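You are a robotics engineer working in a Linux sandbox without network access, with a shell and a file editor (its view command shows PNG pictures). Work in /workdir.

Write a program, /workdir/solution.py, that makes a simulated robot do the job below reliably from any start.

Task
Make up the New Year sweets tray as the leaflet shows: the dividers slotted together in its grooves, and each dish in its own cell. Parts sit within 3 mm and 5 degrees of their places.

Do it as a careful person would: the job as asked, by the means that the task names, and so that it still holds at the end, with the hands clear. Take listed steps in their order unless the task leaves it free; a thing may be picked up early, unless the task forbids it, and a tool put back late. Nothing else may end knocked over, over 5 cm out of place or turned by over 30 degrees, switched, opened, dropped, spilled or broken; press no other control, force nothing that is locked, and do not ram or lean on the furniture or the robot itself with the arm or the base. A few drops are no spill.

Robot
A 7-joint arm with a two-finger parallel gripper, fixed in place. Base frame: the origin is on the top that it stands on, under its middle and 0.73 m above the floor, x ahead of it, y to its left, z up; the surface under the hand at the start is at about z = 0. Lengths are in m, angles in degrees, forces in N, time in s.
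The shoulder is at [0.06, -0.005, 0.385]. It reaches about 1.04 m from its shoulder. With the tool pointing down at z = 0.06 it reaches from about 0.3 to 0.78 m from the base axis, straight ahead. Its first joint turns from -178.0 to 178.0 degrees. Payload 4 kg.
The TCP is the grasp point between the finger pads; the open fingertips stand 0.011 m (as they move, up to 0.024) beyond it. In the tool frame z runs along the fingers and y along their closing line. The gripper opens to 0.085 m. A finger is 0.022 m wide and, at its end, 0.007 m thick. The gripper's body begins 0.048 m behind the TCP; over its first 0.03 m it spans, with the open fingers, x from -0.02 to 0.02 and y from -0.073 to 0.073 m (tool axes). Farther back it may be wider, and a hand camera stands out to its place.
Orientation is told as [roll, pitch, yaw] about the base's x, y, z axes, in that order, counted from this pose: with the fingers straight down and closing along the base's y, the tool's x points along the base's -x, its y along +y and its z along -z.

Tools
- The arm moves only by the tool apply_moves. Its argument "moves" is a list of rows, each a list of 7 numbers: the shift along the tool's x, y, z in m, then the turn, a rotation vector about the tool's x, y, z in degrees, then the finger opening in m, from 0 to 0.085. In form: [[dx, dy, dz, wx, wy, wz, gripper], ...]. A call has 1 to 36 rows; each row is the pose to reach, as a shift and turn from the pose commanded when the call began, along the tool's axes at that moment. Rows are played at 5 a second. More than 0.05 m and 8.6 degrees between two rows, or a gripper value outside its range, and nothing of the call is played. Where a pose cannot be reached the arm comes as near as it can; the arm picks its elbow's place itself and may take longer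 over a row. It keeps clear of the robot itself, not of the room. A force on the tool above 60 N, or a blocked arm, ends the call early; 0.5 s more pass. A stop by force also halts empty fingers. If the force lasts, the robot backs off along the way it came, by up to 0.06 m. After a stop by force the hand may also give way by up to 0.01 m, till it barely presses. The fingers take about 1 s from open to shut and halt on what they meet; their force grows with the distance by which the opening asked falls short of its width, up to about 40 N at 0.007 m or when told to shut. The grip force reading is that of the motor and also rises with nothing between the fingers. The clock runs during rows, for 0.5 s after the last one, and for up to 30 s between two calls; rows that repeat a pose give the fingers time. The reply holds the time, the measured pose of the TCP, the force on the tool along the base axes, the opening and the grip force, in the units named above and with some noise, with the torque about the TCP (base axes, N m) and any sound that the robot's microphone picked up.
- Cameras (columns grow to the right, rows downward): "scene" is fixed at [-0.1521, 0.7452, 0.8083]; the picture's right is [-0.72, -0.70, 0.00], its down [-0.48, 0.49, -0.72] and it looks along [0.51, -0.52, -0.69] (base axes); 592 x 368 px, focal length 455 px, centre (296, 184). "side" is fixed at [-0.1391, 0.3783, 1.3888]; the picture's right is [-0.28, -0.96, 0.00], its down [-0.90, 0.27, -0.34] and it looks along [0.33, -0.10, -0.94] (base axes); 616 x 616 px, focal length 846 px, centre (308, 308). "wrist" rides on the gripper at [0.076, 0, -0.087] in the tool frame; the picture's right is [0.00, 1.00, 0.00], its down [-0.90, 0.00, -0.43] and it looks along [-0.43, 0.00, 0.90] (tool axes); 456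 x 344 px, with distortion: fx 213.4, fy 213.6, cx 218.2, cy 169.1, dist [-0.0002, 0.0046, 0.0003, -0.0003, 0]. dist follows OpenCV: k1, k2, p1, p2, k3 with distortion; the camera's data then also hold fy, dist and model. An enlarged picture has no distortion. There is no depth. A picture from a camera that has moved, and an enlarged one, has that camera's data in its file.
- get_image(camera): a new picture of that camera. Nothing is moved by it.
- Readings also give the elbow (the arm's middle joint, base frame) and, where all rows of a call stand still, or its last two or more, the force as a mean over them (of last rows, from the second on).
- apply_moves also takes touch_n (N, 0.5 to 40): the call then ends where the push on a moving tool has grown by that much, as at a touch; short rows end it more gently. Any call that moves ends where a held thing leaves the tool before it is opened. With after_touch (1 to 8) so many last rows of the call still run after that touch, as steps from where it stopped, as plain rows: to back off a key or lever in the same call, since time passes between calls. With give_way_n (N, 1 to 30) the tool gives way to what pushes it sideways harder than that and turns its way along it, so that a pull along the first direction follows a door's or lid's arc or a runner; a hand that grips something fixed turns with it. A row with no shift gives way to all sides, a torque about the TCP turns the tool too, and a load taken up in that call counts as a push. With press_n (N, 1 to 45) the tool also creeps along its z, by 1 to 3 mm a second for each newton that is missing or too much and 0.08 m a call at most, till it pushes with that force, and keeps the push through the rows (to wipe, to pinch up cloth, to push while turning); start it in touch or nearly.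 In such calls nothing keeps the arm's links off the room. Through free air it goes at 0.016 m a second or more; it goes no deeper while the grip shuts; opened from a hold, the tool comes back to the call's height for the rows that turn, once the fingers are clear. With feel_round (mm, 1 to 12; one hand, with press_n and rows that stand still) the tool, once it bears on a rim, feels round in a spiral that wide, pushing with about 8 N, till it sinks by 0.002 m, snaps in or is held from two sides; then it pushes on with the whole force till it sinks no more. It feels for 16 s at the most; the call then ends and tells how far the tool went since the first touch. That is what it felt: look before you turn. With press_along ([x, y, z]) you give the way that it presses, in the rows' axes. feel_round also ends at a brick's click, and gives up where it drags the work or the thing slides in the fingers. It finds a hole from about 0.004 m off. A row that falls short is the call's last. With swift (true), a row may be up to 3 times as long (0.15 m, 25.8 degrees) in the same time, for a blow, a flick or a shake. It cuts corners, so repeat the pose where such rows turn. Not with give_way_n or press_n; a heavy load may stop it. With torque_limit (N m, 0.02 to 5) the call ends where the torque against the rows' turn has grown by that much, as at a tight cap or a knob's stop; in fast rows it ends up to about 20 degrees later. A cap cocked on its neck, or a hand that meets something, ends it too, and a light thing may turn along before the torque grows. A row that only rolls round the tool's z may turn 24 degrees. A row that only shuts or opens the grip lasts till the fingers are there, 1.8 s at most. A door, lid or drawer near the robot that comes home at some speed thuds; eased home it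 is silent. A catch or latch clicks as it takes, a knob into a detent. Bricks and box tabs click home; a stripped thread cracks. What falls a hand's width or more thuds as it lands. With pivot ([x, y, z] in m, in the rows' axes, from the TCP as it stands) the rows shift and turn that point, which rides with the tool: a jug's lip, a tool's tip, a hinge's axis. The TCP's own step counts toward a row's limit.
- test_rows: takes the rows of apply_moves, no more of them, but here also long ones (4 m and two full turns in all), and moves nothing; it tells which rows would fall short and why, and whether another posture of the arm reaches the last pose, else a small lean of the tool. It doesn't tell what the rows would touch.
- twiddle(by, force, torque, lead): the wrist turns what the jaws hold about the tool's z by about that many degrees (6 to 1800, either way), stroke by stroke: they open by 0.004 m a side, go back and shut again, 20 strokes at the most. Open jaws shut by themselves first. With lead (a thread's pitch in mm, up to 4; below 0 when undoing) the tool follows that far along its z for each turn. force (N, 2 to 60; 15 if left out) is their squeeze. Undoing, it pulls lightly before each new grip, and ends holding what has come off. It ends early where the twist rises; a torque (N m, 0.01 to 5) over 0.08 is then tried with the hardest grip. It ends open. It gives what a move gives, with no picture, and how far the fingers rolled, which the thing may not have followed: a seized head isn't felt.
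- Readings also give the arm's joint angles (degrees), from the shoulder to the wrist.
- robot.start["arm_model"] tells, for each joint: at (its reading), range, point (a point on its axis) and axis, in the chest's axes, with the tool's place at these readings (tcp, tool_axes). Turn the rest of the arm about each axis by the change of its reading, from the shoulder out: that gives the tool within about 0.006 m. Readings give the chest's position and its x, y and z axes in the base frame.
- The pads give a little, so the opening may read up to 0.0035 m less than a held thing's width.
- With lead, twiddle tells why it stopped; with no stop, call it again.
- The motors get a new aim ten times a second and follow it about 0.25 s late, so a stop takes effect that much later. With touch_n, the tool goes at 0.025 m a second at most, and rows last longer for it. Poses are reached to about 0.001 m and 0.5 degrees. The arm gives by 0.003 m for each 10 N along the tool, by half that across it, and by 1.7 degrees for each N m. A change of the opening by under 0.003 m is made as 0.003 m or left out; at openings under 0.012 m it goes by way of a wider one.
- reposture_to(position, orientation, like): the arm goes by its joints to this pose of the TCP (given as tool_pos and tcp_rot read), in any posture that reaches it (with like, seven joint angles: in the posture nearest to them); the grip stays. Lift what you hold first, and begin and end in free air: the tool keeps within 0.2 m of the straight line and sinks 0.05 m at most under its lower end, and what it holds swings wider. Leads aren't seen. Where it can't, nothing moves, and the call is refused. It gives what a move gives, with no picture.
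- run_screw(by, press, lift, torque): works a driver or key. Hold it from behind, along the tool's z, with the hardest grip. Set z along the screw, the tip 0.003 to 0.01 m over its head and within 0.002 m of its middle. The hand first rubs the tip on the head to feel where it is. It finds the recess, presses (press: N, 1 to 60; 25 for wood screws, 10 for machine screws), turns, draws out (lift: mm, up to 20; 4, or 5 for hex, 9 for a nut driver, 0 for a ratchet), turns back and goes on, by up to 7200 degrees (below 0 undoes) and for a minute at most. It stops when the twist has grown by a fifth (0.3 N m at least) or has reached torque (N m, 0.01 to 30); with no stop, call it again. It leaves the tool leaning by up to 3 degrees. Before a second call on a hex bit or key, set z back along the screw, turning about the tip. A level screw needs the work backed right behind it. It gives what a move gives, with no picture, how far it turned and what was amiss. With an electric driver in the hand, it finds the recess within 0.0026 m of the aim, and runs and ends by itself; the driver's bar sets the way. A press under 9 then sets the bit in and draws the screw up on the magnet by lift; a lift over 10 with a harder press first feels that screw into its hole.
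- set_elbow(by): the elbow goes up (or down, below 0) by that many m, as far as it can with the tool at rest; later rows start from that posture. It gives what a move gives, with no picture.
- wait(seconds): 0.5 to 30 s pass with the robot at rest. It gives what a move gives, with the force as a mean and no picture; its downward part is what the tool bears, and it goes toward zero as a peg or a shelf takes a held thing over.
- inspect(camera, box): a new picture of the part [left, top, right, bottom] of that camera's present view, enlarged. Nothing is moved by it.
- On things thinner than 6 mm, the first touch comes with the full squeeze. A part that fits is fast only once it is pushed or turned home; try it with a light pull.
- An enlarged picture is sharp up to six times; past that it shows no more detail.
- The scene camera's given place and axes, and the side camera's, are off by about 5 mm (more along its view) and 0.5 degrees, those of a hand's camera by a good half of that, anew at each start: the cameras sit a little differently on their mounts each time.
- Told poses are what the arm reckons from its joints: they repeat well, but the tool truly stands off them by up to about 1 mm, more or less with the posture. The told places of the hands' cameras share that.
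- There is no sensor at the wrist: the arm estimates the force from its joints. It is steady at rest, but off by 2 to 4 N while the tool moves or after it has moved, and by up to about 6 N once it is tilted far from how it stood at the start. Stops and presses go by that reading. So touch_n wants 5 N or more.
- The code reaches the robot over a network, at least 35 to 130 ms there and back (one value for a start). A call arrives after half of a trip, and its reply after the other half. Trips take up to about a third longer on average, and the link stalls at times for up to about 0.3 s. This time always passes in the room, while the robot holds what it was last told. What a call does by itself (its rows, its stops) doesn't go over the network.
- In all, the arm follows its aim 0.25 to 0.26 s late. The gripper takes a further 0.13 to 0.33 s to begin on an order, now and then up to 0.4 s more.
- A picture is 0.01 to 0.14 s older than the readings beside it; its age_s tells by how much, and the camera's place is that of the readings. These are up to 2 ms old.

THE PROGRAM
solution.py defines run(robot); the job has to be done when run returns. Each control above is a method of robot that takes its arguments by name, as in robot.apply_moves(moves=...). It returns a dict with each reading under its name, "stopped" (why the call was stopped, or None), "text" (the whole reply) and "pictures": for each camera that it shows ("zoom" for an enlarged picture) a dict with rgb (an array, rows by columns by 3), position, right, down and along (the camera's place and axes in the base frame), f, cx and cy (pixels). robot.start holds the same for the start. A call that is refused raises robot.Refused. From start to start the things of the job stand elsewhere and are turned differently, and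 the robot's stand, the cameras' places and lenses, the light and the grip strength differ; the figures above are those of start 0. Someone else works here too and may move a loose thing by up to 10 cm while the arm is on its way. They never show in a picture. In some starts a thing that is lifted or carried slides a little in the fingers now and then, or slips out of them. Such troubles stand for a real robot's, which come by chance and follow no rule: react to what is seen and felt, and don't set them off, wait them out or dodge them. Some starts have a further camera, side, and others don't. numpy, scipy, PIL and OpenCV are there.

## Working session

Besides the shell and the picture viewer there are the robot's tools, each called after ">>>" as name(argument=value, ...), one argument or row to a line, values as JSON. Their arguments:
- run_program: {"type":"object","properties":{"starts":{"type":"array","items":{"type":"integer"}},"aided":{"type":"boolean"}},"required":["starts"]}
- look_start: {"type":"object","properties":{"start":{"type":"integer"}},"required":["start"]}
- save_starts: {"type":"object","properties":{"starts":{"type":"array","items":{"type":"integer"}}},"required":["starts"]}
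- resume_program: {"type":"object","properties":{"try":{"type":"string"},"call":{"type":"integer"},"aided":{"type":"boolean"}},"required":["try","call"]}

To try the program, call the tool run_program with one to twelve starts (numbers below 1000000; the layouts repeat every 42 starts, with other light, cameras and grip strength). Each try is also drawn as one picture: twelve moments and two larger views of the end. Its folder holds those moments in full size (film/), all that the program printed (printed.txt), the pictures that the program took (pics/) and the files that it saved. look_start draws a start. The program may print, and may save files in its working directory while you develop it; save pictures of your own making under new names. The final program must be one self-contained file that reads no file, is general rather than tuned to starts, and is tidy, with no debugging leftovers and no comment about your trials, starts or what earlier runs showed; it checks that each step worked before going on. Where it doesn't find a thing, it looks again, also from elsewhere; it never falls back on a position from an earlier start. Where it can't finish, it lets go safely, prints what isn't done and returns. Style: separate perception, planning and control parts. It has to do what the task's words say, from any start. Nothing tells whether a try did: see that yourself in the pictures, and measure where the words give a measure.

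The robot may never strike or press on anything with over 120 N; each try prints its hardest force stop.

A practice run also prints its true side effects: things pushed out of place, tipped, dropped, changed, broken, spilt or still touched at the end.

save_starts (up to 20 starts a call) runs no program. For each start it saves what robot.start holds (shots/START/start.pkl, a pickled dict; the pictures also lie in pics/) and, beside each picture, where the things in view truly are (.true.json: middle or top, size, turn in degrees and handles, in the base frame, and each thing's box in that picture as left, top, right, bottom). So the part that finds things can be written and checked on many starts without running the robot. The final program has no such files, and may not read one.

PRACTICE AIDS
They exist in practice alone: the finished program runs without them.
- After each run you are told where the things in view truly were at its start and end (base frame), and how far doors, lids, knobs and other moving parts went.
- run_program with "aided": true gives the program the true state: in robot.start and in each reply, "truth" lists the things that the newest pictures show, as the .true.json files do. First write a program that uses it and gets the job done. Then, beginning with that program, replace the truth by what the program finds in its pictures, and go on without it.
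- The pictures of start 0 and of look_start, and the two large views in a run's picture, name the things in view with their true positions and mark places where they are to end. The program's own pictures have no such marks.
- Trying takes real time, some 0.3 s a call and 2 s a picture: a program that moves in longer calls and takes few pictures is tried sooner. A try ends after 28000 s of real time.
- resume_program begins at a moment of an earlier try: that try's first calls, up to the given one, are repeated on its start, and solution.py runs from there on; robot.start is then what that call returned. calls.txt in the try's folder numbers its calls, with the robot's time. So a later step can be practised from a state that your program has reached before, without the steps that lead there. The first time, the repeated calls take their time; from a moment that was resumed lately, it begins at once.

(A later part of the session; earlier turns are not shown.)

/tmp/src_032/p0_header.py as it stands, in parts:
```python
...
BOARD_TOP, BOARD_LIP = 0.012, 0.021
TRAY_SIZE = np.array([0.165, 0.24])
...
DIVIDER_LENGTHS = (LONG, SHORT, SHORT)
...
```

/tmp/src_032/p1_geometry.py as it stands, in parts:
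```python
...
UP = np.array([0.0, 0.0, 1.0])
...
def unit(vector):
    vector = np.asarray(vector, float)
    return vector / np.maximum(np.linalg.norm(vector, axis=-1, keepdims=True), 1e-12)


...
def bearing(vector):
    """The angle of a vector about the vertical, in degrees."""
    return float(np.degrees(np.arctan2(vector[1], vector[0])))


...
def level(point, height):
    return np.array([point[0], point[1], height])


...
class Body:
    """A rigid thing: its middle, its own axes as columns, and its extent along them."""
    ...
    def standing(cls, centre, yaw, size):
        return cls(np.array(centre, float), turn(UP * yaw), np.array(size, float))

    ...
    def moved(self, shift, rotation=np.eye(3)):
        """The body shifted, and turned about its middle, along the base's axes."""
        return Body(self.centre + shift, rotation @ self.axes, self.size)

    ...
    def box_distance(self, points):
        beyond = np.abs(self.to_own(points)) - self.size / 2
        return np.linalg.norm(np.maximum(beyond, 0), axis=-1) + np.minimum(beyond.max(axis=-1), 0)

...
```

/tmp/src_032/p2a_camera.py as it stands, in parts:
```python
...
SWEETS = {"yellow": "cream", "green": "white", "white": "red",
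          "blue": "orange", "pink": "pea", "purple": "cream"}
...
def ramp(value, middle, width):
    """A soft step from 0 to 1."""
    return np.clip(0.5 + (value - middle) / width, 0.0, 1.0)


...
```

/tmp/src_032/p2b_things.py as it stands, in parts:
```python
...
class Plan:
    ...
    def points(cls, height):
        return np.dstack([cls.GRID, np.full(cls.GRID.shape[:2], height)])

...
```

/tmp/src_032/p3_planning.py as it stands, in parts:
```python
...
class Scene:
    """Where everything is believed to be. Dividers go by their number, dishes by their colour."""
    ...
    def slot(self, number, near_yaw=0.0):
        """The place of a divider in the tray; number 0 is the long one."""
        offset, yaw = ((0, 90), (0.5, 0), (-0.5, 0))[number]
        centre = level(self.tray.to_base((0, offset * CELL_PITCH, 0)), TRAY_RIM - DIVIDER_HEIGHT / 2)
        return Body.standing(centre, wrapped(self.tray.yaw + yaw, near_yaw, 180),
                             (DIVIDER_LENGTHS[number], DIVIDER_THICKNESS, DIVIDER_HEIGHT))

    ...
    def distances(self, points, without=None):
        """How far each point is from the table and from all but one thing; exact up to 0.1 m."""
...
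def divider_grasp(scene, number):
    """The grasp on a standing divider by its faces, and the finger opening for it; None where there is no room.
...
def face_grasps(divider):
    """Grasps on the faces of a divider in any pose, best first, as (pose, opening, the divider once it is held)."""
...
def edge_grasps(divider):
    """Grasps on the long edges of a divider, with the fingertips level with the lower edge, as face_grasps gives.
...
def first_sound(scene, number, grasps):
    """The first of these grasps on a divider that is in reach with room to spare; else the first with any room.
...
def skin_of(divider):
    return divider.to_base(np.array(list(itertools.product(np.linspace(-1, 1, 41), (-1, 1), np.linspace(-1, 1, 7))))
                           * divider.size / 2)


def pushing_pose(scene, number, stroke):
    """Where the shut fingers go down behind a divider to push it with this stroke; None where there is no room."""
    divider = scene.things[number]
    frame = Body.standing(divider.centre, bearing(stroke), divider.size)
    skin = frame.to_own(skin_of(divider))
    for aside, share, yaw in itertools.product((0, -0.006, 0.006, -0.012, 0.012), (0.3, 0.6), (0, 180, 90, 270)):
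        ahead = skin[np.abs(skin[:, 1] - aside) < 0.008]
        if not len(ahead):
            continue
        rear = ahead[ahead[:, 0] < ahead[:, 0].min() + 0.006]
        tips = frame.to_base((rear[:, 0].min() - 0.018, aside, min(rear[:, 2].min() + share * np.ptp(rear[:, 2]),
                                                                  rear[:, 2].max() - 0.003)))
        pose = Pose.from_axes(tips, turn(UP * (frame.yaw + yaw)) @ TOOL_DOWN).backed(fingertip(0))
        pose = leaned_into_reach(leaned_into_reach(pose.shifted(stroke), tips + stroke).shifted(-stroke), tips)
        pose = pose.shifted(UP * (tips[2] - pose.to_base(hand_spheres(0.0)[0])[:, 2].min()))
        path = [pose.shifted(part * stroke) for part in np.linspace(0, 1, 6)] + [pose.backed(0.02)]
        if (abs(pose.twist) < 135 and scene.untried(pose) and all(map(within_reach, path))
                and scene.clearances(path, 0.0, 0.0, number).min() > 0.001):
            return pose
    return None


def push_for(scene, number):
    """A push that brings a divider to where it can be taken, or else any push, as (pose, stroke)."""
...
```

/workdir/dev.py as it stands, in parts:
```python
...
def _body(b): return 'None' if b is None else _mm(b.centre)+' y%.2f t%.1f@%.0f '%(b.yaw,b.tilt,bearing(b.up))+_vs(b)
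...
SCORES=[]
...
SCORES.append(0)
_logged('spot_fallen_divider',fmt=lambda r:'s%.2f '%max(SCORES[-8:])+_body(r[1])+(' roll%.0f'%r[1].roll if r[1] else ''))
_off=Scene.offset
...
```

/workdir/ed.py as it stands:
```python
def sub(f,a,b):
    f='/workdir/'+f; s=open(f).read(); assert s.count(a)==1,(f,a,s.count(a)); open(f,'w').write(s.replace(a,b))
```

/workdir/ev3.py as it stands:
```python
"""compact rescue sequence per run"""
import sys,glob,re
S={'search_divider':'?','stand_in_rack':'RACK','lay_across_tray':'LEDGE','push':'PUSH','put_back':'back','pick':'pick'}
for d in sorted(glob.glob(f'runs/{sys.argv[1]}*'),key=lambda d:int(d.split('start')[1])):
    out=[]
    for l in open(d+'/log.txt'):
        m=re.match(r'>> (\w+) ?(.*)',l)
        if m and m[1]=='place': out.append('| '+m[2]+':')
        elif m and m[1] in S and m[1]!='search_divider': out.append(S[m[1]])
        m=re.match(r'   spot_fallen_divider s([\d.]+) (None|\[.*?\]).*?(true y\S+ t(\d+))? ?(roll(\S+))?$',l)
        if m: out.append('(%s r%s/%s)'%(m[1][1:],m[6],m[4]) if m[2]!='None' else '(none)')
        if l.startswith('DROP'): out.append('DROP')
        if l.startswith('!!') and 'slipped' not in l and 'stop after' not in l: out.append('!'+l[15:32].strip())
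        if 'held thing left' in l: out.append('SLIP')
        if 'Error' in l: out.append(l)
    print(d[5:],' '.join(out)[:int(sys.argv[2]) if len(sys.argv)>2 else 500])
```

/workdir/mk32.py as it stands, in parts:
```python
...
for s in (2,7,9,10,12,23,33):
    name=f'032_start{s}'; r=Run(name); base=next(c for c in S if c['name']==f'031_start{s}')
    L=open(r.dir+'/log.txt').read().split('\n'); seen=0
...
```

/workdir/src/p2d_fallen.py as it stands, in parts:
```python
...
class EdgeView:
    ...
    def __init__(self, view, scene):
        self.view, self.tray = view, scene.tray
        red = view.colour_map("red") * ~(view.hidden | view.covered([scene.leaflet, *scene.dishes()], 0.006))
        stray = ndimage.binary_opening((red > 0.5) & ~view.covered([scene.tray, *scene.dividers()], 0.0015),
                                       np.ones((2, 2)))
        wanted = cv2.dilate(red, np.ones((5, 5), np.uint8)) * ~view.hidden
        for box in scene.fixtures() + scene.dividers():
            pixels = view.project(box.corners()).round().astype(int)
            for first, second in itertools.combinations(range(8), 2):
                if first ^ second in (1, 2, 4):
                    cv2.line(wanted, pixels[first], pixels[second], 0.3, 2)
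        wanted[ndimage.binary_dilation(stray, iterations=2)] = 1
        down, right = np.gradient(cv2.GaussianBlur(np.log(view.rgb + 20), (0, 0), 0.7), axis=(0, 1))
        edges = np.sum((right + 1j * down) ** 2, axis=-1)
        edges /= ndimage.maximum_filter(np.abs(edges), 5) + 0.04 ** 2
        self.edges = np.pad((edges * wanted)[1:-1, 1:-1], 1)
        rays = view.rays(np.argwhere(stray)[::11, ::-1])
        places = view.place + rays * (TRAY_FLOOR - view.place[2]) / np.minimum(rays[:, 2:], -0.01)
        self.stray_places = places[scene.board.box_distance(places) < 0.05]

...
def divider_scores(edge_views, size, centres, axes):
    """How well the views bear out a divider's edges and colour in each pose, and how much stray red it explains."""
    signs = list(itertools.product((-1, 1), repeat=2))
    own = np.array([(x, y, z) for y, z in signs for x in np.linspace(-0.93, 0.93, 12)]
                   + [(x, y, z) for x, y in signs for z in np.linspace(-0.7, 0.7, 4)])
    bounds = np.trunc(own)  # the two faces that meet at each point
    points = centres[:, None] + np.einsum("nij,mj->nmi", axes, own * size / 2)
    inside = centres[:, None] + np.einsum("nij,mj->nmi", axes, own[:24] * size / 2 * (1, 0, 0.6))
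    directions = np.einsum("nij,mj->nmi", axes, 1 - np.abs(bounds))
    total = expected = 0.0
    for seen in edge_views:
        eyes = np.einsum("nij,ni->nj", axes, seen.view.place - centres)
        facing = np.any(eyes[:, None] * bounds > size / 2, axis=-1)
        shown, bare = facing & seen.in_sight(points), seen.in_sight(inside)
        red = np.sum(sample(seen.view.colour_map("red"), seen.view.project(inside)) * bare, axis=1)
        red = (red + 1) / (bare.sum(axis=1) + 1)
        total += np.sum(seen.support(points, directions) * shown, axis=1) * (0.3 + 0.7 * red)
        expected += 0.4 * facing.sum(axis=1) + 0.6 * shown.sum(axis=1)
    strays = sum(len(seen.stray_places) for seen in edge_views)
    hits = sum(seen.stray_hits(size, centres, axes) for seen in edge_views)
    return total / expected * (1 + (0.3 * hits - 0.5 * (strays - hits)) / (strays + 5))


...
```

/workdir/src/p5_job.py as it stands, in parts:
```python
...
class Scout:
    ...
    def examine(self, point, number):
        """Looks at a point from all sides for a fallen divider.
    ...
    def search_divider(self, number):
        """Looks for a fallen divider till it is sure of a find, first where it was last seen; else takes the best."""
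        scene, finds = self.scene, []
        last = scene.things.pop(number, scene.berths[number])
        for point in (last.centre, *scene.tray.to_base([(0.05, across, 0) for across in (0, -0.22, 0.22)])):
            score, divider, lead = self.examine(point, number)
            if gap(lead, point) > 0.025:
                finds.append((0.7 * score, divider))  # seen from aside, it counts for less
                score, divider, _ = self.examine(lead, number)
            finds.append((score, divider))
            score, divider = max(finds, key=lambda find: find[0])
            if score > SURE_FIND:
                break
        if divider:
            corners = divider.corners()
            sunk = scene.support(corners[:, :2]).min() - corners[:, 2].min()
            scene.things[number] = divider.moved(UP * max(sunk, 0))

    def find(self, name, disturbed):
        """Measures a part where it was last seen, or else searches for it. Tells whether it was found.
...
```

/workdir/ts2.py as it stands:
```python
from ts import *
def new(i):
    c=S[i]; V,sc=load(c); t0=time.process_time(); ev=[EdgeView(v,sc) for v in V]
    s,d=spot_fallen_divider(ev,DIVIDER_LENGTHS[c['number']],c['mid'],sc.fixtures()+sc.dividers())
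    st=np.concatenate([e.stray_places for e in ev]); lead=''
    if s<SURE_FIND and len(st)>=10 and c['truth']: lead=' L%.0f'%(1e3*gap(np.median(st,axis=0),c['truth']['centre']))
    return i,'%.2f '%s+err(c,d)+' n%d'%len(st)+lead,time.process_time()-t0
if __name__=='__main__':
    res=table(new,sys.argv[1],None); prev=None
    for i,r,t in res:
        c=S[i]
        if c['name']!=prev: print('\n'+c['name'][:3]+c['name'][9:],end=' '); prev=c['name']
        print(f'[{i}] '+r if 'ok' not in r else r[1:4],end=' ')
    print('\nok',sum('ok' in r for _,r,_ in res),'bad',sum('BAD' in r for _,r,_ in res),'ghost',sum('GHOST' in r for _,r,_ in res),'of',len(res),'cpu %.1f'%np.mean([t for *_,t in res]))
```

```bash
cd /workdir && grep -n "def ramp" -A3 src/p2a_camera.py; python3 - <<'EOF'
from ed import sub
f='src/p2d_fallen.py'
sub(f,"self.view, self.tray = view, scene.tray","self.view, self.tray, self.board = view, scene.tray, scene.board")
sub(f,'''    return total / expected * (1 + (0.3 * hits - 0.5 * (strays - hits)) / (strays + 5))
''','''    over_board = edge_views[0].board.box_distance(points * (1, 1, 0) + UP * BOARD_TOP / 2) < 0
    sunk = ramp(np.max(BOARD_TOP * over_board - points[..., 2], axis=1), 0.003, 0.015)
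    return total / expected * (1 + (0.3 * hits - 0.5 * (strays - hits)) / (strays + 5)) * (1 - 0.6 * sunk)
''')
EOF
export OMP_NUM_THREADS=1 OPENBLAS_NUM_THREADS=1; python3 ts2.py '03[012]|026_start10'
cat > tpush.py <<'EOF'
from ts import *
def scene(s):
    c=next(c for c in S if c['name']==f'031_start{s}')
    return Scene(Body(*c['tray']),Body(*c['board']),Body(*c['leaflet']),{k:Body(*b) for k,b in c['berths'].items()},{k:Body(*b) for k,b in c['things'].items() if k in SWEETS})
def case(a):
    s,number,side,along,g=a; sc=scene(s)
    for n in range(3): sc.things[n]=sc.slot(n) if n<number else sc.berths[n]
    side=np.array((*side,0.)); out=sc.tray.axes@side; al=np.cross(UP,out)
    sc.things[number]=d=Body.standing(level(sc.tray.centre+(abs(side[:2]@TRAY_SIZE)/2+.0025+g)*out+along*al,.027),bearing(al),(DIVIDER_LENGTHS[number],.005,.03))
    if sc.distances(skin_of(d),without=number).min()<-.001: return '-'
    for step in range(5):
        d=sc.things[number]
        if divider_grasp(sc,number) or first_sound(sc,number,face_grasps(d)) or first_sound(sc,number,edge_grasps(d)): return str(step)
        p=push_for(sc,number)
        if not p: return 'X'
        sc.things[number]=d.moved(p[1]-.007*unit(p[1]))
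    return 'L'
if __name__=='__main__':
  with Pool(2) as p:
    for s in (2,7,9,23,33,43):
        out=[]
        for number,side in ((2,(0,-1)),(1,(0,-1)),(0,(1,0)),(0,(-1,0))):
            out.append(''.join(p.map(case,[(s,number,side,al,g) for al in (0,.02) for g in (0,.0015,.003,.005)])))
        print(s,*out,flush=True)
EOF
time python3 tpush.py
```

```text
29:def ramp(value, middle, width):
30-    """A soft step from 0 to 1."""
31-    return np.clip(0.5 + (value - middle) / width, 0.0, 1.0)
32-

02610 [53] 0.00 NONE n141 L14 [54] 0.25 BAD a1 x5.9 t0/22 n53 L34 [55] 0.00 NONE n17 L99 [56] 0.00 NONE n23 L91 [57] 0.20 BAD a1 x5.4 t0/22 n170 L13 [58] 0.26 BAD a2 x5.2 t0/22 n64 L18 [59] 0.25 BAD a0 x6.0 t0/22 n129 L19 [60] 0.29 BAD a3 x5.3 t112/22 n0 [61] 0.24 BAD a-1 x7.9 t0/22 n54 L33 [62] 0.00 NONE n18 L98 [63] 0.00 NONE n25 L87 [64] 0.20 BAD a1 x5.1 t0/22 n169 L20 [65] 0.26 BAD a1 x5.3 t0/22 n72 L3 [66] 0.00 NONE n19 L100 
0310 .55 .64 .39 
0311 .67 .70 .56 
03110 .31 .40 .38 
03112 .44 .35 [110] 0.53 BAD a-6 x8.3 t148/0 n177 
0312 [111] 0.40 BAD a-1 x6.1 t23/0 n188 .38 [113] 0.53 BAD a-4 x7.7 t147/0 n138 
03123 [114] 0.00 NONE n59 L9 [115] 0.35 BAD a1 x6.9 t0/17 n93 [116] 0.00 NONE n10 L66 
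0313 .55 .62 .40 
03133 [120] 0.43 BAD a1 x8.1 t27/1 n214 .40 [122] 0.59 BAD a-7 x9.4 t32/1 n168 
03143 .62 .69 .56 
0316 .59 .62 .42 
0317 .42 .39 .44 
0319 .37 .31 [134] 0.00 NONE n18 L67 
030120 .26 .30 [137] 0.21 BAD a-28 x4.6 t56/0 n5 [138] 0.00 NONE n35 L61 [139] 0.21 GHOST a-152 x45.9 t60/0 n7 [140] 0.00 NONE n26 L62 [141] 0.30 GHOST a140 x47.3 t121/0 n0 [142] 0.22 GHOST a117 x126.7 t119/0 n27 L62 [143] 0.32 GHOST a72 x46.1 t62/0 n21 
0322 .36 .40 
0327 .38 .41 
0329 .37 .28 [150] 0.27 BAD a-5 x1.6 t65/0 n23 L40 [151] 0.27 BAD a1 x5.9 t20/0 n59 L25 [152] 0.00 NONE n9 [153] 0.24 GHOST a-138 x41.3 t32/0 n0 .38 .38 
03210 .56 .59 .64 
03212 .64 .66 .66 
03223 .39 [163] 0.26 BAD a3 x2.6 t65/0 n36 L29 [164] 0.37 BAD a-5 x9.4 t2/0 n69 [165] 0.29 BAD a-3 x12.1 t16/0 n9 [166] 0.23 BAD a-10 x6.2 t104/0 n32 L24 [167] 0.36 BAD a2 x8.6 t0/0 n73 .32 [169] 0.27 BAD a3 x3.3 t65/0 n36 L27 
03233 .46 .37 
ok 47 bad 23 ghost 5 of 87 cpu 2.9
2 XXX1XXX1 XXX1XXX1 XXX1XXX1 XXX1XXX1
7 XXX3XXX1 XXX3XXX1 XXX1XXX1 XXXLXXXL
9 XXX1XXX1 XXX1XXX1 XXXXXXXX XXX1XXX1
23 XXX1XXX1 XXX1XXX1 XXX1XXX1 XXXLXXXL
33 XXX1XXX1 XXX1XXX1 XXX1XXX1 XXX1XXX1
43 XXX1XXX1 XXX1XXX1 XXX1XXX1 XXX1XXX1
real	6m51.224s
user	12m30.429s
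sys	0m0.205s
```

```bash
cd /workdir && python3 - <<'EOF'
from ed import sub
sub('src/p2d_fallen.py',"axis=1), 0.003, 0.015)","axis=1), 0.007, 0.008)")
sub('src/p3_planning.py','''    for aside, share, yaw in itertools.product((0, -0.006, 0.006, -0.012, 0.012), (0.3, 0.6), (0, 180, 90, 270)):
''','''    asides = (0, -0.006, 0.006, -0.01, 0.01, -0.013, 0.013)
    for aside, share, yaw in itertools.product(asides, (0.3, 0.6), (0, 180, 90, 270)):
''')
EOF
sed -i 's/for number,side in ((2,(0,-1)),(1,(0,-1)),(0,(1,0)),(0,(-1,0)))/for number,side in ((2,(0,-1)),(0,(1,0)))/' tpush.py
export OMP_NUM_THREADS=1 OPENBLAS_NUM_THREADS=1; time python3 tpush.py; python3 ts2.py '03[012]|026_start10' | sed 's/ a-\?[0-9]* / /g'
```

```text
2 11111111 11111111
7 31113111 11111111
9 11111111 XXXXXXXX
23 11111111 11111111
33 11111111 11111111
43 11111111 11111111

02610 [53] 0.00 NONE n141 L14 [54] 0.31 BAD x5.7 t0/22 n53 L34 [55] 0.00 NONE n17 L99 [56] 0.00 NONE n23 L91 [57] 0.25 BAD x5.6 t0/22 n170 L13 [58] 0.33 BAD x5.3 t0/22 n64 [59] 0.29 BAD x5.8 t0/22 n129 L19 [60] 0.29 BAD x5.3 t112/22 n0 [61] 0.29 BAD x5.5 t0/22 n54 L33 [62] 0.00 NONE n18 L98 [63] 0.00 NONE n25 L87 [64] 0.25 BAD x5.2 t0/22 n169 L20 [65] 0.33 BAD x5.4 t1/22 n72 [66] 0.00 NONE n19 L100 
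0310 .67 .79 .48 
0311 .85 .88 .67 
03110 .36 .46 .43 
03112 .50 .42 [110] 0.54 BAD x8.2 t148/0 n177 
0312 [111] 0.42 BAD x5.7 t22/0 n188 .44 [113] 0.53 BAD x9.3 t147/0 n138 
03123 [114] 0.00 NONE n59 L9 [115] 0.42 BAD x4.7 t0/17 n93 [116] 0.00 NONE n10 L66 
0313 .68 .76 .49 
03133 .45 .46 [122] 0.59 BAD x9.5 t32/1 n168 
03143 .74 .83 .69 
0316 .74 .79 .54 
0317 .49 .44 .51 
0319 .43 .34 [134] 0.00 NONE n18 L67 
030120 .32 .37 [137] 0.21 GHOST x53.4 t20/0 n5 [138] 0.00 NONE n35 L61 [139] 0.21 GHOST x45.9 t60/0 n7 [140] 0.00 NONE n26 L62 [141] 0.30 GHOST x47.3 t121/0 n0 [142] 0.22 GHOST x126.7 t119/0 n27 L62 .36 
0322 .43 .46 
0327 .44 .48 
0329 .44 .30 [150] 0.25 BAD x5.5 t110/0 n23 L40 [151] 0.28 BAD x5.5 t20/0 n59 L25 [152] 0.00 NONE n9 [153] 0.24 GHOST x41.3 t32/0 n0 .44 .43 
03210 .68 .74 .64 
03212 .79 .79 .66 
03223 .43 [163] 0.29 BAD x7.1 t24/0 n36 L29 .41 [165] 0.29 BAD x12.1 t16/0 n9 [166] 0.25 BAD x7.2 t105/0 n32 L24 .41 .36 [169] 0.27 BAD x6.8 t24/0 n36 L27 
03233 .50 .42 
ok 51 bad 19 ghost 5 of 87 cpu 2.8
real	4m53.192s
user	9m20.008s
sys	0m0.156s
```

```bash
cd /workdir && python3 - <<'EOF'
from ed import sub
sub('src/p5_job.py','''                finds.append((0.7 * score, divider))  # seen from aside, it counts for less
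                score, divider, _ = self.examine(lead, number)
            finds.append((score, divider))
            score, divider = max(finds, key=lambda find: find[0])
            if score > SURE_FIND:
                break
        if divider:
''','''                second_score, seen, _ = self.examine(lead, number)
                if second_score > 0.7 * score:  # the better aimed look counts for more
                    score, divider = max(score, second_score), seen
            finds.append((score, divider))
            if score > SURE_FIND:
                break
        if divider := max(finds, key=lambda find: find[0])[1]:
''')
sub('dev.py',"fmt=lambda r:'s%.2f '%max(SCORES[-8:])+_body(r[1])","fmt=lambda r:'s%.2f '%r[0]+_body(r[1])")
EOF
cat src/p*.py dev.py x_wall2.py > solution.py; echo "SEED=5" >> solution.py; python3 -m py_compile solution.py && echo ok; rm -rf /tmp/src_032; cp -r src /tmp/src_033
```

```text
ok
```

>>> run_program(
  starts=[9,23,1,3,6,43],
  aided=true,
)

```text
start 9: the program ran to its end; ended at 360 s after 188 calls; force stops 0; side effects: none; picture: runs/033_start9/film.png
truly, at the start (base frame, m): long divider middle [0.44, 0.245, 0.031], turned -90.0 degrees; short divider middle [0.37, 0.025, 0.031], turned 0.0 degrees; short divider middle [0.37, -0.035, 0.031], turned 0.0 degrees; yellow sweets dish middle [0.45, 0.624, 0.034], turned -60.0 degrees; green sweets dish middle [0.413, -0.141, 0.034], turned -32.0 degrees; white sweets dish middle [0.306, 0.449, 0.034], turned -95.0 degrees; blue sweets dish middle [0.334, 0.674, 0.034], turned 180.0 degrees; pink sweets dish middle [0.418, 0.429, 0.034], turned -132.0 degrees; purple sweets dish middle [0.34, 0.53, 0.034], turned -90.0 degrees; sweets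 tray leaflet middle [0.59, 0.245, 0.133], turned -90.0 degrees; lacquer sweets tray middle [0.313, 0.245, 0.033], turned -90.0 degrees; sweets board middle [0.325, 0.245, 0.013], turned -90.0 degrees
truly, at the end (base frame, m): long divider middle [0.313, 0.245, 0.039], turned -90.0 degrees; short divider middle [0.314, 0.282, 0.039], turned 0.0 degrees; short divider middle [0.313, 0.207, 0.039], turned 0.0 degrees; yellow sweets dish middle [0.45, 0.624, 0.034], turned -60.0 degrees; green sweets dish middle [0.413, -0.141, 0.034], turned -32.0 degrees; white sweets dish middle [0.306, 0.449, 0.034], turned -95.0 degrees; blue sweets dish middle [0.334, 0.674, 0.034], turned 180.0 degrees; pink sweets dish middle [0.418, 0.429, 0.034], turned -132.0 degrees; purple sweets dish middle [0.34, 0.53, 0.034], turned -90.0 degrees; lacquer sweets tray middle [0.313, 0.245, 0.033], turned -90.0 degrees; sweets board middle [0.325, 0.245, 0.013], turned -90.0 degrees; sweets tray leaflet middle [0.59, 0.245, 0.133], turned -90.0 degrees
Stopped: stop after dividers. Not done: the yellow dish, the green dish, the white dish, the blue dish, the pink dish, the purple dish.

start 23: the program ran to its end; ended at 389 s after 186 calls; force stops 0; side effects: none; picture: runs/033_start23/film.png
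truly, at the start (base frame, m): long divider middle [0.44, 0.145, 0.031], turned -90.0 degrees; short divider middle [0.37, -0.075, 0.031], turned 0.0 degrees; short divider middle [0.37, -0.135, 0.031], turned 0.0 degrees; yellow sweets dish middle [0.327, 0.529, 0.034], turned -65.0 degrees; green sweets dish middle [0.449, -0.267, 0.034], turned 87.0 degrees; white sweets dish middle [0.34, 0.34, 0.034], turned -90.0 degrees; blue sweets dish middle [0.447, 0.505, 0.034], turned 50.0 degrees; pink sweets dish middle [0.43, 0.34, 0.034], turned -90.0 degrees; purple sweets dish middle [0.34, 0.43, 0.034], turned -90.0 degrees; lacquer sweets tray middle [0.313, 0.145, 0.033], turned -90.0 degrees; sweets board middle [0.325, 0.145, 0.013], turned -90.0 degrees
truly, at the end (base frame, m): long divider middle [0.313, 0.145, 0.039], turned -90.0 degrees; short divider middle [0.312, 0.182, 0.039], turned 0.0 degrees; short divider middle [0.313, 0.107, 0.039], turned 0.0 degrees; yellow sweets dish middle [0.327, 0.529, 0.034], turned -65.0 degrees; green sweets dish middle [0.449, -0.267, 0.034], turned 87.0 degrees; white sweets dish middle [0.34, 0.34, 0.034], turned -90.0 degrees; blue sweets dish middle [0.447, 0.505, 0.034], turned 50.0 degrees; pink sweets dish middle [0.43, 0.34, 0.034], turned -90.0 degrees; purple sweets dish middle [0.34, 0.43, 0.034], turned -90.0 degrees; lacquer sweets tray middle [0.313, 0.145, 0.033], turned -90.0 degrees; sweets board middle [0.325, 0.145, 0.013], turned -90.0 degrees; sweets tray leaflet middle [0.59, 0.145, 0.133], turned -90.0 degrees
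truly, parts that move: herb spinner crank turns from 0 (shut) to 360 (open) degrees: -0 at the start, -0 to -0 on the way, -0 at the end
Stopped: stop after dividers. Not done: the yellow dish, the green dish, the white dish, the blue dish, the pink dish, the purple dish.

start 1: the program ran to its end; ended at 334 s after 174 calls; force stops 0; side effects: none; picture: runs/033_start1/film.png
truly, at the start (base frame, m): long divider middle [0.44, 0.245, 0.031], turned -90.0 degrees; short divider middle [0.37, 0.025, 0.031], turned 0.0 degrees; short divider middle [0.37, -0.035, 0.031], turned 0.0 degrees; yellow sweets dish middle [0.314, 0.658, 0.034], turned 40.0 degrees; green sweets dish middle [0.346, -0.093, 0.034], turned -95.0 degrees; white sweets dish middle [0.34, 0.44, 0.034], turned -90.0 degrees; blue sweets dish middle [0.429, 0.65, 0.034], turned -167.0 degrees; pink sweets dish middle [0.43, 0.44, 0.034], turned -90.0 degrees; purple sweets dish middle [0.34, 0.53, 0.034], turned -90.0 degrees; sweets tray leaflet middle [0.591, 0.254, 0.133], turned -90.0 degrees
truly, at the end (base frame, m): long divider middle [0.313, 0.245, 0.039], turned -90.0 degrees; short divider middle [0.314, 0.282, 0.039], turned 0.0 degrees; short divider middle [0.314, 0.207, 0.039], turned 0.0 degrees; yellow sweets dish middle [0.314, 0.658, 0.034], turned 40.0 degrees; green sweets dish middle [0.346, -0.093, 0.034], turned -95.0 degrees; white sweets dish middle [0.34, 0.44, 0.034], turned -90.0 degrees; blue sweets dish middle [0.429, 0.65, 0.034], turned -167.0 degrees; pink sweets dish middle [0.43, 0.44, 0.034], turned -90.0 degrees; purple sweets dish middle [0.34, 0.53, 0.034], turned -90.0 degrees; lacquer sweets tray middle [0.313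, 0.245, 0.033], turned -90.0 degrees; sweets board middle [0.325, 0.245, 0.013], turned -90.0 degrees; sweets tray leaflet middle [0.591, 0.254, 0.133], turned -90.0 degrees
truly, parts that move: herb spinner crank turns from 0 (shut) to 360 (open) degrees: -0 at the start, -0 to -0 on the way, -0 at the end
Stopped: stop after dividers. Not done: the yellow dish, the green dish, the white dish, the blue dish, the pink dish, the purple dish.

start 3: the program ran to its end; ended at 365 s after 188 calls; force stops 0; side effects: none; picture: runs/033_start3/film.png
truly, at the start (base frame, m): long divider middle [0.44, 0.245, 0.031], turned -90.0 degrees; short divider middle [0.37, 0.025, 0.031], turned 0.0 degrees; short divider middle [0.37, -0.035, 0.031], turned 0.0 degrees; yellow sweets dish middle [0.43, 0.53, 0.034], turned -90.0 degrees; green sweets dish middle [0.357, -0.095, 0.034], turned -54.0 degrees; white sweets dish middle [0.34, 0.44, 0.034], turned -90.0 degrees; blue sweets dish middle [0.347, 0.65, 0.034], turned 80.0 degrees; pink sweets dish middle [0.416, 0.442, 0.034], turned 93.0 degrees; purple sweets dish middle [0.324, 0.547, 0.034], turned 6.0 degrees; sweets tray leaflet middle [0.593, 0.228, 0.133], turned -90.0 degrees; lacquer sweets tray middle [0.313, 0.245, 0.033], turned -90.0 degrees; sweets board middle [0.325, 0.245, 0.013], turned -90.0 degrees
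truly, at the end (base frame, m): long divider middle [0.313, 0.245, 0.039], turned -90.0 degrees; short divider middle [0.313, 0.283, 0.039], turned 0.0 degrees; short divider middle [0.314, 0.207, 0.039], turned 0.0 degrees; yellow sweets dish middle [0.43, 0.53, 0.034], turned -90.0 degrees; green sweets dish middle [0.357, -0.095, 0.034], turned -54.0 degrees; white sweets dish middle [0.34, 0.44, 0.034], turned -90.0 degrees; blue sweets dish middle [0.347, 0.65, 0.034], turned 80.0 degrees; pink sweets dish middle [0.416, 0.442, 0.034], turned 93.0 degrees; purple sweets dish middle [0.324, 0.547, 0.034], turned 6.0 degrees; lacquer sweets tray middle [0.313, 0.245, 0.033], turned -90.0 degrees; sweets board middle [0.325, 0.245, 0.013], turned -90.0 degrees; sweets tray leaflet middle [0.593, 0.228, 0.133], turned -90.0 degrees
Stopped: stop after dividers. Not done: the yellow dish, the green dish, the white dish, the blue dish, the pink dish, the purple dish.

start 6: the program ran to its end; ended at 377 s after 201 calls; force stops 0; side effects: none; picture: runs/033_start6/film.png
truly, at the start (base frame, m): long divider middle [0.44, 0.345, 0.031], turned -90.0 degrees; short divider middle [0.37, 0.125, 0.031], turned 0.0 degrees; short divider middle [0.37, 0.065, 0.031], turned 0.0 degrees; yellow sweets dish middle [0.309, 0.76, 0.034], turned -29.0 degrees; green sweets dish middle [0.45, -0.021, 0.034], turned -69.0 degrees; white sweets dish middle [0.355, 0.517, 0.034], turned 85.0 degrees; blue sweets dish middle [0.448, 0.771, 0.034], turned 51.0 degrees; pink sweets dish middle [0.43, 0.54, 0.034], turned -90.0 degrees; purple sweets dish middle [0.411, 0.626, 0.034], turned -121.0 degrees; sweets tray leaflet middle [0.59, 0.345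, 0.133], turned -90.0 degrees
truly, at the end (base frame, m): long divider middle [0.313, 0.345, 0.039], turned -90.0 degrees; short divider middle [0.314, 0.383, 0.039], turned 0.0 degrees; short divider middle [0.313, 0.308, 0.039], turned 0.0 degrees; yellow sweets dish middle [0.309, 0.76, 0.034], turned -29.0 degrees; green sweets dish middle [0.45, -0.021, 0.034], turned -69.0 degrees; white sweets dish middle [0.355, 0.517, 0.034], turned 85.0 degrees; blue sweets dish middle [0.448, 0.771, 0.034], turned 51.0 degrees; pink sweets dish middle [0.43, 0.54, 0.034], turned -90.0 degrees; purple sweets dish middle [0.411, 0.626, 0.034], turned -121.0 degrees; lacquer sweets tray middle [0.313, 0.345, 0.033], turned -90.0 degrees; sweets board middle [0.325, 0.345, 0.013], turned -90.0 degrees; sweets tray leaflet middle [0.59, 0.345, 0.133], turned -90.0 degrees
Stopped: stop after dividers. Not done: the yellow dish, the green dish, the white dish, the blue dish, the pink dish, the purple dish.

start 43: the program ran to its end; ended at 367 s after 187 calls; force stops 0; side effects: none; picture: runs/033_start43/film.png
truly, at the start (base frame, m): long divider middle [0.44, 0.245, 0.031], turned -90.0 degrees; short divider middle [0.37, 0.025, 0.031], turned 0.0 degrees; short divider middle [0.37, -0.035, 0.031], turned 0.0 degrees; yellow sweets dish middle [0.314, 0.658, 0.034], turned 40.0 degrees; green sweets dish middle [0.346, -0.093, 0.034], turned -95.0 degrees; white sweets dish middle [0.34, 0.44, 0.034], turned -90.0 degrees; blue sweets dish middle [0.429, 0.65, 0.034], turned -167.0 degrees; pink sweets dish middle [0.43, 0.44, 0.034], turned -90.0 degrees; purple sweets dish middle [0.34, 0.53, 0.034], turned -90.0 degrees;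 sweets tray leaflet middle [0.591, 0.254, 0.133], turned -90.0 degrees; lacquer sweets tray middle [0.313, 0.245, 0.033], turned -90.0 degrees; sweets board middle [0.325, 0.245, 0.013], turned -90.0 degrees
truly, at the end (base frame, m): long divider middle [0.313, 0.245, 0.039], turned -90.0 degrees; short divider middle [0.314, 0.283, 0.039], turned 0.0 degrees; short divider middle [0.314, 0.208, 0.039], turned 0.0 degrees; yellow sweets dish middle [0.314, 0.658, 0.034], turned 40.0 degrees; green sweets dish middle [0.346, -0.093, 0.034], turned -95.0 degrees; white sweets dish middle [0.34, 0.44, 0.034], turned -90.0 degrees; blue sweets dish middle [0.429, 0.65, 0.034], turned -167.0 degrees; pink sweets dish middle [0.43, 0.44, 0.034], turned -90.0 degrees; purple sweets dish middle [0.34, 0.53, 0.034], turned -90.0 degrees; lacquer sweets tray middle [0.313, 0.245, 0.033], turned -90.0 degrees; sweets board middle [0.325, 0.245, 0.013], turned -90.0 degrees; sweets tray leaflet middle [0.591, 0.254, 0.133], turned -90.0 degrees
Stopped: stop after dividers. Not done: the yellow dish, the green dish, the white dish, the blue dish, the pink dish, the purple dish.
```

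```bash
cd /workdir && cp /tmp/final_030.py solution.py; python3 ev3.py 033 420
```

```text
033_start1 | 0: pick | 1: pick DROP (.32 r-0/0) (.34 r-0/0) RACK pick | 2: pick
033_start3 | 0: pick | 1: pick DROP (.44 r-15/0) (.33 r0/0) PUSH RACK pick | 2: pick
033_start6 | 0: pick | 1: pick | 2: pick DROP (.33 r0/16) (.28 r-0/16) PUSH (.33 r-0/21) RACK pick
033_start9 | 0: pick | 1: pick | 2: pick DROP (.42 r-0/0) (.32 r-0/0) PUSH RACK pick
033_start23 | 0: pick | 1: pick | 2: pick DROP (.42 r-15/0) PUSH (.31 r-17/0) (.37 r-0/0) RACK pick
033_start43 | 0: pick | 1: pick DROP (.46 r0/0) (.42 r0/0) PUSH RACK pick | 2: pick
```

```bash
cd /workdir && cat src/p*.py dev.py x_slip.py > solution.py; echo "SEED=7; KINDS=(False,); SHARE=.9; STOP=True" >> solution.py; python3 -m py_compile solution.py && echo ok
```

```text
ok
```

>>> run_program(
  starts=[0,4,5,11,17,28],
  aided=true,
)

```text
start 0: the program ran to its end; ended at 612 s after 289 calls; force stops 0; side effects: none; picture: runs/034_start0/film.png
truly, at the start (base frame, m): long divider middle [0.44, 0.145, 0.031], turned -90.0 degrees; short divider middle [0.37, -0.075, 0.031], turned 0.0 degrees; short divider middle [0.37, -0.135, 0.031], turned 0.0 degrees; yellow sweets dish middle [0.399, 0.599, 0.027], turned -175.0 degrees; green sweets dish middle [0.356, -0.19, 0.034], turned -56.0 degrees; white sweets dish middle [0.304, 0.368, 0.034], turned -36.0 degrees; blue sweets dish middle [0.306, 0.463, 0.034], turned 161.0 degrees; pink sweets dish middle [0.435, 0.362, 0.034], turned 143.0 degrees; purple sweets dish middle [0.315, 0.563, 0.034], turned -163.0 degrees; sweets tray leaflet middle [0.594, 0.142, 0.133], turned -90.0 degrees; lacquer sweets tray middle [0.313, 0.145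, 0.033], turned -90.0 degrees; sweets board middle [0.325, 0.145, 0.013], turned -90.0 degrees
truly, at the end (base frame, m): long divider middle [0.313, 0.145, 0.039], turned -90.0 degrees; short divider middle [0.313, 0.182, 0.039], turned -180.0 degrees; short divider middle [0.313, 0.107, 0.039], turned 180.0 degrees; yellow sweets dish middle [0.399, 0.599, 0.027], turned -175.0 degrees; green sweets dish middle [0.356, -0.19, 0.034], turned -56.0 degrees; white sweets dish middle [0.304, 0.368, 0.034], turned -36.0 degrees; blue sweets dish middle [0.306, 0.463, 0.034], turned 161.0 degrees; pink sweets dish middle [0.435, 0.362, 0.034], turned 143.0 degrees; purple sweets dish middle [0.315, 0.563, 0.034], turned -163.0 degrees; lacquer sweets tray middle [0.313, 0.145, 0.033], turned -90.0 degrees; sweets board middle [0.325, 0.145, 0.013], turned -90.0 degrees; sweets tray leaflet middle [0.594, 0.142, 0.133], turned -90.0 degrees
Stopped: stop after dividers. Not done: the yellow dish, the green dish, the white dish, the blue dish, the pink dish, the purple dish.

start 4: the program ran to its end; ended at 995 s after 478 calls; force stops 0; side effects: none; picture: runs/034_start4/film.png
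truly, at the start (base frame, m): long divider middle [0.44, 0.245, 0.031], turned -90.0 degrees; short divider middle [0.37, 0.025, 0.031], turned 0.0 degrees; short divider middle [0.37, -0.035, 0.031], turned 0.0 degrees; yellow sweets dish middle [0.43, 0.53, 0.034], turned -90.0 degrees; green sweets dish middle [0.42, -0.181, 0.034], turned -17.0 degrees; white sweets dish middle [0.34, 0.44, 0.034], turned -90.0 degrees; blue sweets dish middle [0.349, 0.729, 0.027], turned 4.0 degrees; pink sweets dish middle [0.43, 0.44, 0.034], turned -90.0 degrees; purple sweets dish middle [0.312, 0.586, 0.034], turned 167.0 degrees; sweets tray leaflet middle [0.59, 0.245, 0.133], turned -90.0 degrees; lacquer sweets tray middle [0.313, 0.245, 0.033], turned -90.0 degrees; sweets board middle [0.325, 0.245, 0.013], turned -90.0 degrees
truly, at the end (base frame, m): long divider middle [0.313, 0.245, 0.039], turned -90.0 degrees; short divider middle [0.313, 0.283, 0.039], turned 0.0 degrees; short divider middle [0.313, 0.208, 0.039], turned -180.0 degrees; yellow sweets dish middle [0.43, 0.53, 0.034], turned -90.0 degrees; green sweets dish middle [0.42, -0.181, 0.034], turned -17.0 degrees; white sweets dish middle [0.34, 0.44, 0.034], turned -90.0 degrees; blue sweets dish middle [0.349, 0.729, 0.027], turned 4.0 degrees; pink sweets dish middle [0.43, 0.44, 0.034], turned -90.0 degrees; purple sweets dish middle [0.312, 0.586, 0.034], turned 167.0 degrees; lacquer sweets tray middle [0.313, 0.245, 0.033], turned -90.0 degrees; sweets board middle [0.325, 0.245, 0.013], turned -90.0 degrees; sweets tray leaflet middle [0.59, 0.245, 0.133], turned -90.0 degrees
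Stopped: stop after dividers. Not done: the yellow dish, the green dish, the white dish, the blue dish, the pink dish, the purple dish.

start 5: the program ran to its end; ended at 482 s after 231 calls; force stops 0; side effects: none; picture: runs/034_start5/film.png
truly, at the start (base frame, m): long divider middle [0.44, 0.145, 0.031], turned -90.0 degrees; short divider middle [0.37, -0.075, 0.031], turned 0.0 degrees; short divider middle [0.37, -0.135, 0.031], turned 0.0 degrees; yellow sweets dish middle [0.449, 0.517, 0.034], turned 25.0 degrees; green sweets dish middle [0.319, -0.195, 0.034], turned -167.0 degrees; white sweets dish middle [0.304, 0.333, 0.034], turned -153.0 degrees; blue sweets dish middle [0.35, 0.456, 0.034], turned 25.0 degrees; pink sweets dish middle [0.43, 0.34, 0.034], turned -90.0 degrees; purple sweets dish middle [0.34, 0.627, 0.027], turned -2.0 degrees; sweets tray leaflet middle [0.59, 0.145, 0.133], turned -90.0 degrees; lacquer sweets tray middle [0.313, 0.145, 0.033], turned -90.0 degrees; sweets board middle [0.325, 0.145, 0.013], turned -90.0 degrees
truly, at the end (base frame, m): long divider middle [0.313, 0.145, 0.039], turned -90.0 degrees; short divider middle [0.313, 0.183, 0.039], turned 180.0 degrees; short divider middle [0.314, 0.107, 0.039], turned 0.0 degrees; yellow sweets dish middle [0.449, 0.517, 0.034], turned 25.0 degrees; green sweets dish middle [0.319, -0.195, 0.034], turned -167.0 degrees; white sweets dish middle [0.304, 0.333, 0.034], turned -153.0 degrees; blue sweets dish middle [0.35, 0.456, 0.034], turned 25.0 degrees; pink sweets dish middle [0.43, 0.34, 0.034], turned -90.0 degrees; purple sweets dish middle [0.34, 0.627, 0.027], turned -2.0 degrees; lacquer sweets tray middle [0.313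, 0.145, 0.033], turned -90.0 degrees; sweets board middle [0.325, 0.145, 0.013], turned -90.0 degrees; sweets tray leaflet middle [0.59, 0.145, 0.133], turned -90.0 degrees
truly, parts that move: herb spinner crank turns from 0 (shut) to 360 (open) degrees: -0 at the start, -0 to -0 on the way, -0 at the end
Stopped: stop after dividers. Not done: the yellow dish, the green dish, the white dish, the blue dish, the pink dish, the purple dish.

start 11: the program ran to its end; ended at 827 s after 366 calls; force stops 0; side effects: none; picture: runs/034_start11/film.png
truly, at the start (base frame, m): long divider middle [0.44, 0.195, 0.031], turned -90.0 degrees; short divider middle [0.37, -0.025, 0.031], turned 0.0 degrees; short divider middle [0.37, -0.085, 0.031], turned 0.0 degrees; yellow sweets dish middle [0.448, 0.469, 0.034], turned -90.0 degrees; green sweets dish middle [0.382, -0.211, 0.034], turned 71.0 degrees; white sweets dish middle [0.319, 0.409, 0.034], turned 1.0 degrees; blue sweets dish middle [0.413, 0.645, 0.028], turned -85.0 degrees; pink sweets dish middle [0.42, 0.374, 0.034], turned -77.0 degrees; purple sweets dish middle [0.315, 0.555, 0.034], turned 84.0 degrees; lacquer sweets tray middle [0.313, 0.195, 0.033], turned -90.0 degrees; sweets board middle [0.325, 0.195, 0.013], turned -90.0 degrees; sweets tray leaflet middle [0.59, 0.195, 0.133], turned -90.0 degrees
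truly, at the end (base frame, m): long divider middle [0.313, 0.195, 0.039], turned -90.0 degrees; short divider middle [0.313, 0.233, 0.039], turned 180.0 degrees; short divider middle [0.313, 0.158, 0.039], turned 180.0 degrees; yellow sweets dish middle [0.448, 0.469, 0.034], turned -90.0 degrees; green sweets dish middle [0.382, -0.211, 0.034], turned 71.0 degrees; white sweets dish middle [0.319, 0.409, 0.034], turned 1.0 degrees; blue sweets dish middle [0.413, 0.646, 0.028], turned -85.0 degrees; pink sweets dish middle [0.42, 0.374, 0.034], turned -77.0 degrees; purple sweets dish middle [0.315, 0.555, 0.034], turned 84.0 degrees; lacquer sweets tray middle [0.313, 0.195, 0.033], turned -90.0 degrees; sweets board middle [0.325, 0.195, 0.013], turned -90.0 degrees; sweets tray leaflet middle [0.59, 0.195, 0.133], turned -90.0 degrees
Stopped: stop after dividers. Not done: the yellow dish, the green dish, the white dish, the blue dish, the pink dish, the purple dish.

start 17: the program ran to its end; ended at 231 s after 94 calls; force stops 0; side effects: none; picture: runs/034_start17/film.png
truly, at the start (base frame, m): long divider middle [0.44, 0.245, 0.031], turned -90.0 degrees; short divider middle [0.37, 0.025, 0.031], turned 0.0 degrees; short divider middle [0.37, -0.035, 0.031], turned 0.0 degrees; yellow sweets dish middle [0.427, 0.635, 0.034], turned 18.0 degrees; green sweets dish middle [0.45, -0.183, 0.034], turned 39.0 degrees; white sweets dish middle [0.333, 0.419, 0.034], turned 26.0 degrees; blue sweets dish middle [0.325, 0.671, 0.034], turned -9.0 degrees; pink sweets dish middle [0.423, 0.412, 0.034], turned 11.0 degrees; purple sweets dish middle [0.327, 0.535, 0.034], turned 151.0 degrees; sweets tray leaflet middle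 [0.59, 0.245, 0.133], turned -90.0 degrees; lacquer sweets tray middle [0.313, 0.245, 0.033], turned -90.0 degrees; sweets board middle [0.325, 0.245, 0.013], turned -90.0 degrees
truly, at the end (base frame, m): long divider middle [0.408, 0.26, 0.021], turned -90.0 degrees; short divider middle [0.37, 0.025, 0.031], turned 0.0 degrees; short divider middle [0.37, -0.035, 0.031], turned 0.0 degrees; yellow sweets dish middle [0.427, 0.635, 0.034], turned 18.0 degrees; green sweets dish middle [0.45, -0.183, 0.034], turned 39.0 degrees; white sweets dish middle [0.333, 0.419, 0.034], turned 26.0 degrees; blue sweets dish middle [0.325, 0.671, 0.034], turned -9.0 degrees; pink sweets dish middle [0.423, 0.412, 0.034], turned 11.0 degrees; purple sweets dish middle [0.327, 0.535, 0.034], turned 151.0 degrees; lacquer sweets tray middle [0.313, 0.245, 0.033], turned -90.0 degrees; sweets tray leaflet middle [0.59, 0.245, 0.133], turned -90.0 degrees; sweets board middle [0.325, 0.245, 0.013], turned -90.0 degrees
Stopped: there is no room to take it. Not done: the long divider, the left short divider, the right short divider, the yellow dish, the green dish, the white dish, the blue dish, the pink dish, the purple dish.

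start 28: the program ran to its end; ended at 628 s after 300 calls; force stops 0; side effects: none; picture: runs/034_start28/film.png
truly, at the start (base frame, m): long divider middle [0.44, 0.195, 0.031], turned -90.0 degrees; short divider middle [0.37, -0.025, 0.031], turned 0.0 degrees; short divider middle [0.37, -0.085, 0.031], turned 0.0 degrees; yellow sweets dish middle [0.43, 0.48, 0.034], turned -90.0 degrees; green sweets dish middle [0.434, -0.176, 0.034], turned 175.0 degrees; white sweets dish middle [0.34, 0.39, 0.034], turned -90.0 degrees; blue sweets dish middle [0.372, 0.611, 0.034], turned -77.0 degrees; pink sweets dish middle [0.43, 0.366, 0.034], turned 176.0 degrees; purple sweets dish middle [0.348, 0.467, 0.034], turned 3.0 degrees; sweets tray leaflet middle [0.59, 0.195, 0.133], turned -90.0 degrees
truly, at the end (base frame, m): long divider middle [0.313, 0.195, 0.039], turned -90.0 degrees; short divider middle [0.313, 0.233, 0.039], turned 0.0 degrees; short divider middle [0.312, 0.158, 0.039], turned 0.0 degrees; yellow sweets dish middle [0.43, 0.48, 0.034], turned -90.0 degrees; green sweets dish middle [0.434, -0.176, 0.034], turned 175.0 degrees; white sweets dish middle [0.34, 0.39, 0.034], turned -90.0 degrees; blue sweets dish middle [0.372, 0.611, 0.034], turned -77.0 degrees; pink sweets dish middle [0.43, 0.366, 0.034], turned 176.0 degrees; purple sweets dish middle [0.348, 0.467, 0.034], turned 3.0 degrees; lacquer sweets tray middle [0.313, 0.195, 0.033], turned -90.0 degrees; sweets board middle [0.325, 0.195, 0.013], turned -90.0 degrees; sweets tray leaflet middle [0.59, 0.195, 0.133], turned -90.0 degrees
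truly, parts that move: herb spinner crank turns from 0 (shut) to 360 (open) degrees: -0 at the start, -0 to -0 on the way, -0 at the end
Stopped: stop after dividers. Not done: the yellow dish, the green dish, the white dish, the blue dish, the pink dish, the purple dish.
```

```bash
cd /workdir && cp /tmp/final_030.py solution.py; python3 ev3.py 034 520
```

```text
034_start0 | 0: pick DROP (.37 r-0/0) PUSH RACK pick | 1: pick DROP (.71 r90/90) (.72 r-90/90) LEDGE (.72 r90/90) RACK pick | 2: pick DROP (.84 r90/90) LEDGE (.73 r-90/90) RACK pick
034_start4 | 0: pick SLIP (.45 r0/0) pick DROP (.47 r0/0) (.36 r0/0) PUSH RACK SLIP (.37 r-0/0) RACK pick | 1: pick DROP (.51 r90/90) RACK pick SLIP (.26 r-0/34) (.26 r-0/34) (none) (.22 r0/34) (.40 r-31/34) (.26 r-0/34) RACK pick | 2: pick SLIP (.45 r-15/0) RACK pick DROP (.59 r-90/90) RACK !fingers didn't ge (.69 r-90/90) (.72 r-90/90) PUSH (.72 r-90/90) PUSH (.72 r-90/90) LEDGE (.72 r90/90) RACK pick
034_start5 | 0: pick DROP (.78 r90/90) LEDGE (.76 r-90/90) RACK pick | 1: pick DROP (.73 r-90/90) LEDGE (.68 r-90/90) RACK pick | 2: pick
034_start11 | 0: pick DROP (.72 r90/90) LEDGE (.83 r-90/90) RACK pick | 1: pick DROP (.96 r-90/90) LEDGE SLIP (.91 r-90/90) LEDGE (.71 r-90/90) RACK pick SLIP (.49 r-14/0) RACK SLIP (.74 r-90/90) LEDGE (.72 r-90/90) RACK pick | 2: pick DROP (.55 r-90/90) LEDGE (.73 r-90/90) RACK pick
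034_start17 | 0: pick DROP (.51 r57/60) PUSH !e is no room to t (.55 r-69/60) PUSH !e is no room to t (.54 r-68/60) PUSH !e is no room to t (.56 r-67/60) PUSH !e is no room to t (.57 r-68/60) PUSH !e is no room to t
034_start28 | 0: pick DROP (.59 r60/60) RACK !fingers didn't ge (.71 r90/90) LEDGE SLIP (.71 r90/91) LEDGE (.84 r-90/90) RACK pick | 1: pick DROP (.47 r-0/0) pick | 2: pick DROP (.72 r-90/90) LEDGE (.72 r90/90) RACK pick SLIP (.40 r-0/0) pick
```

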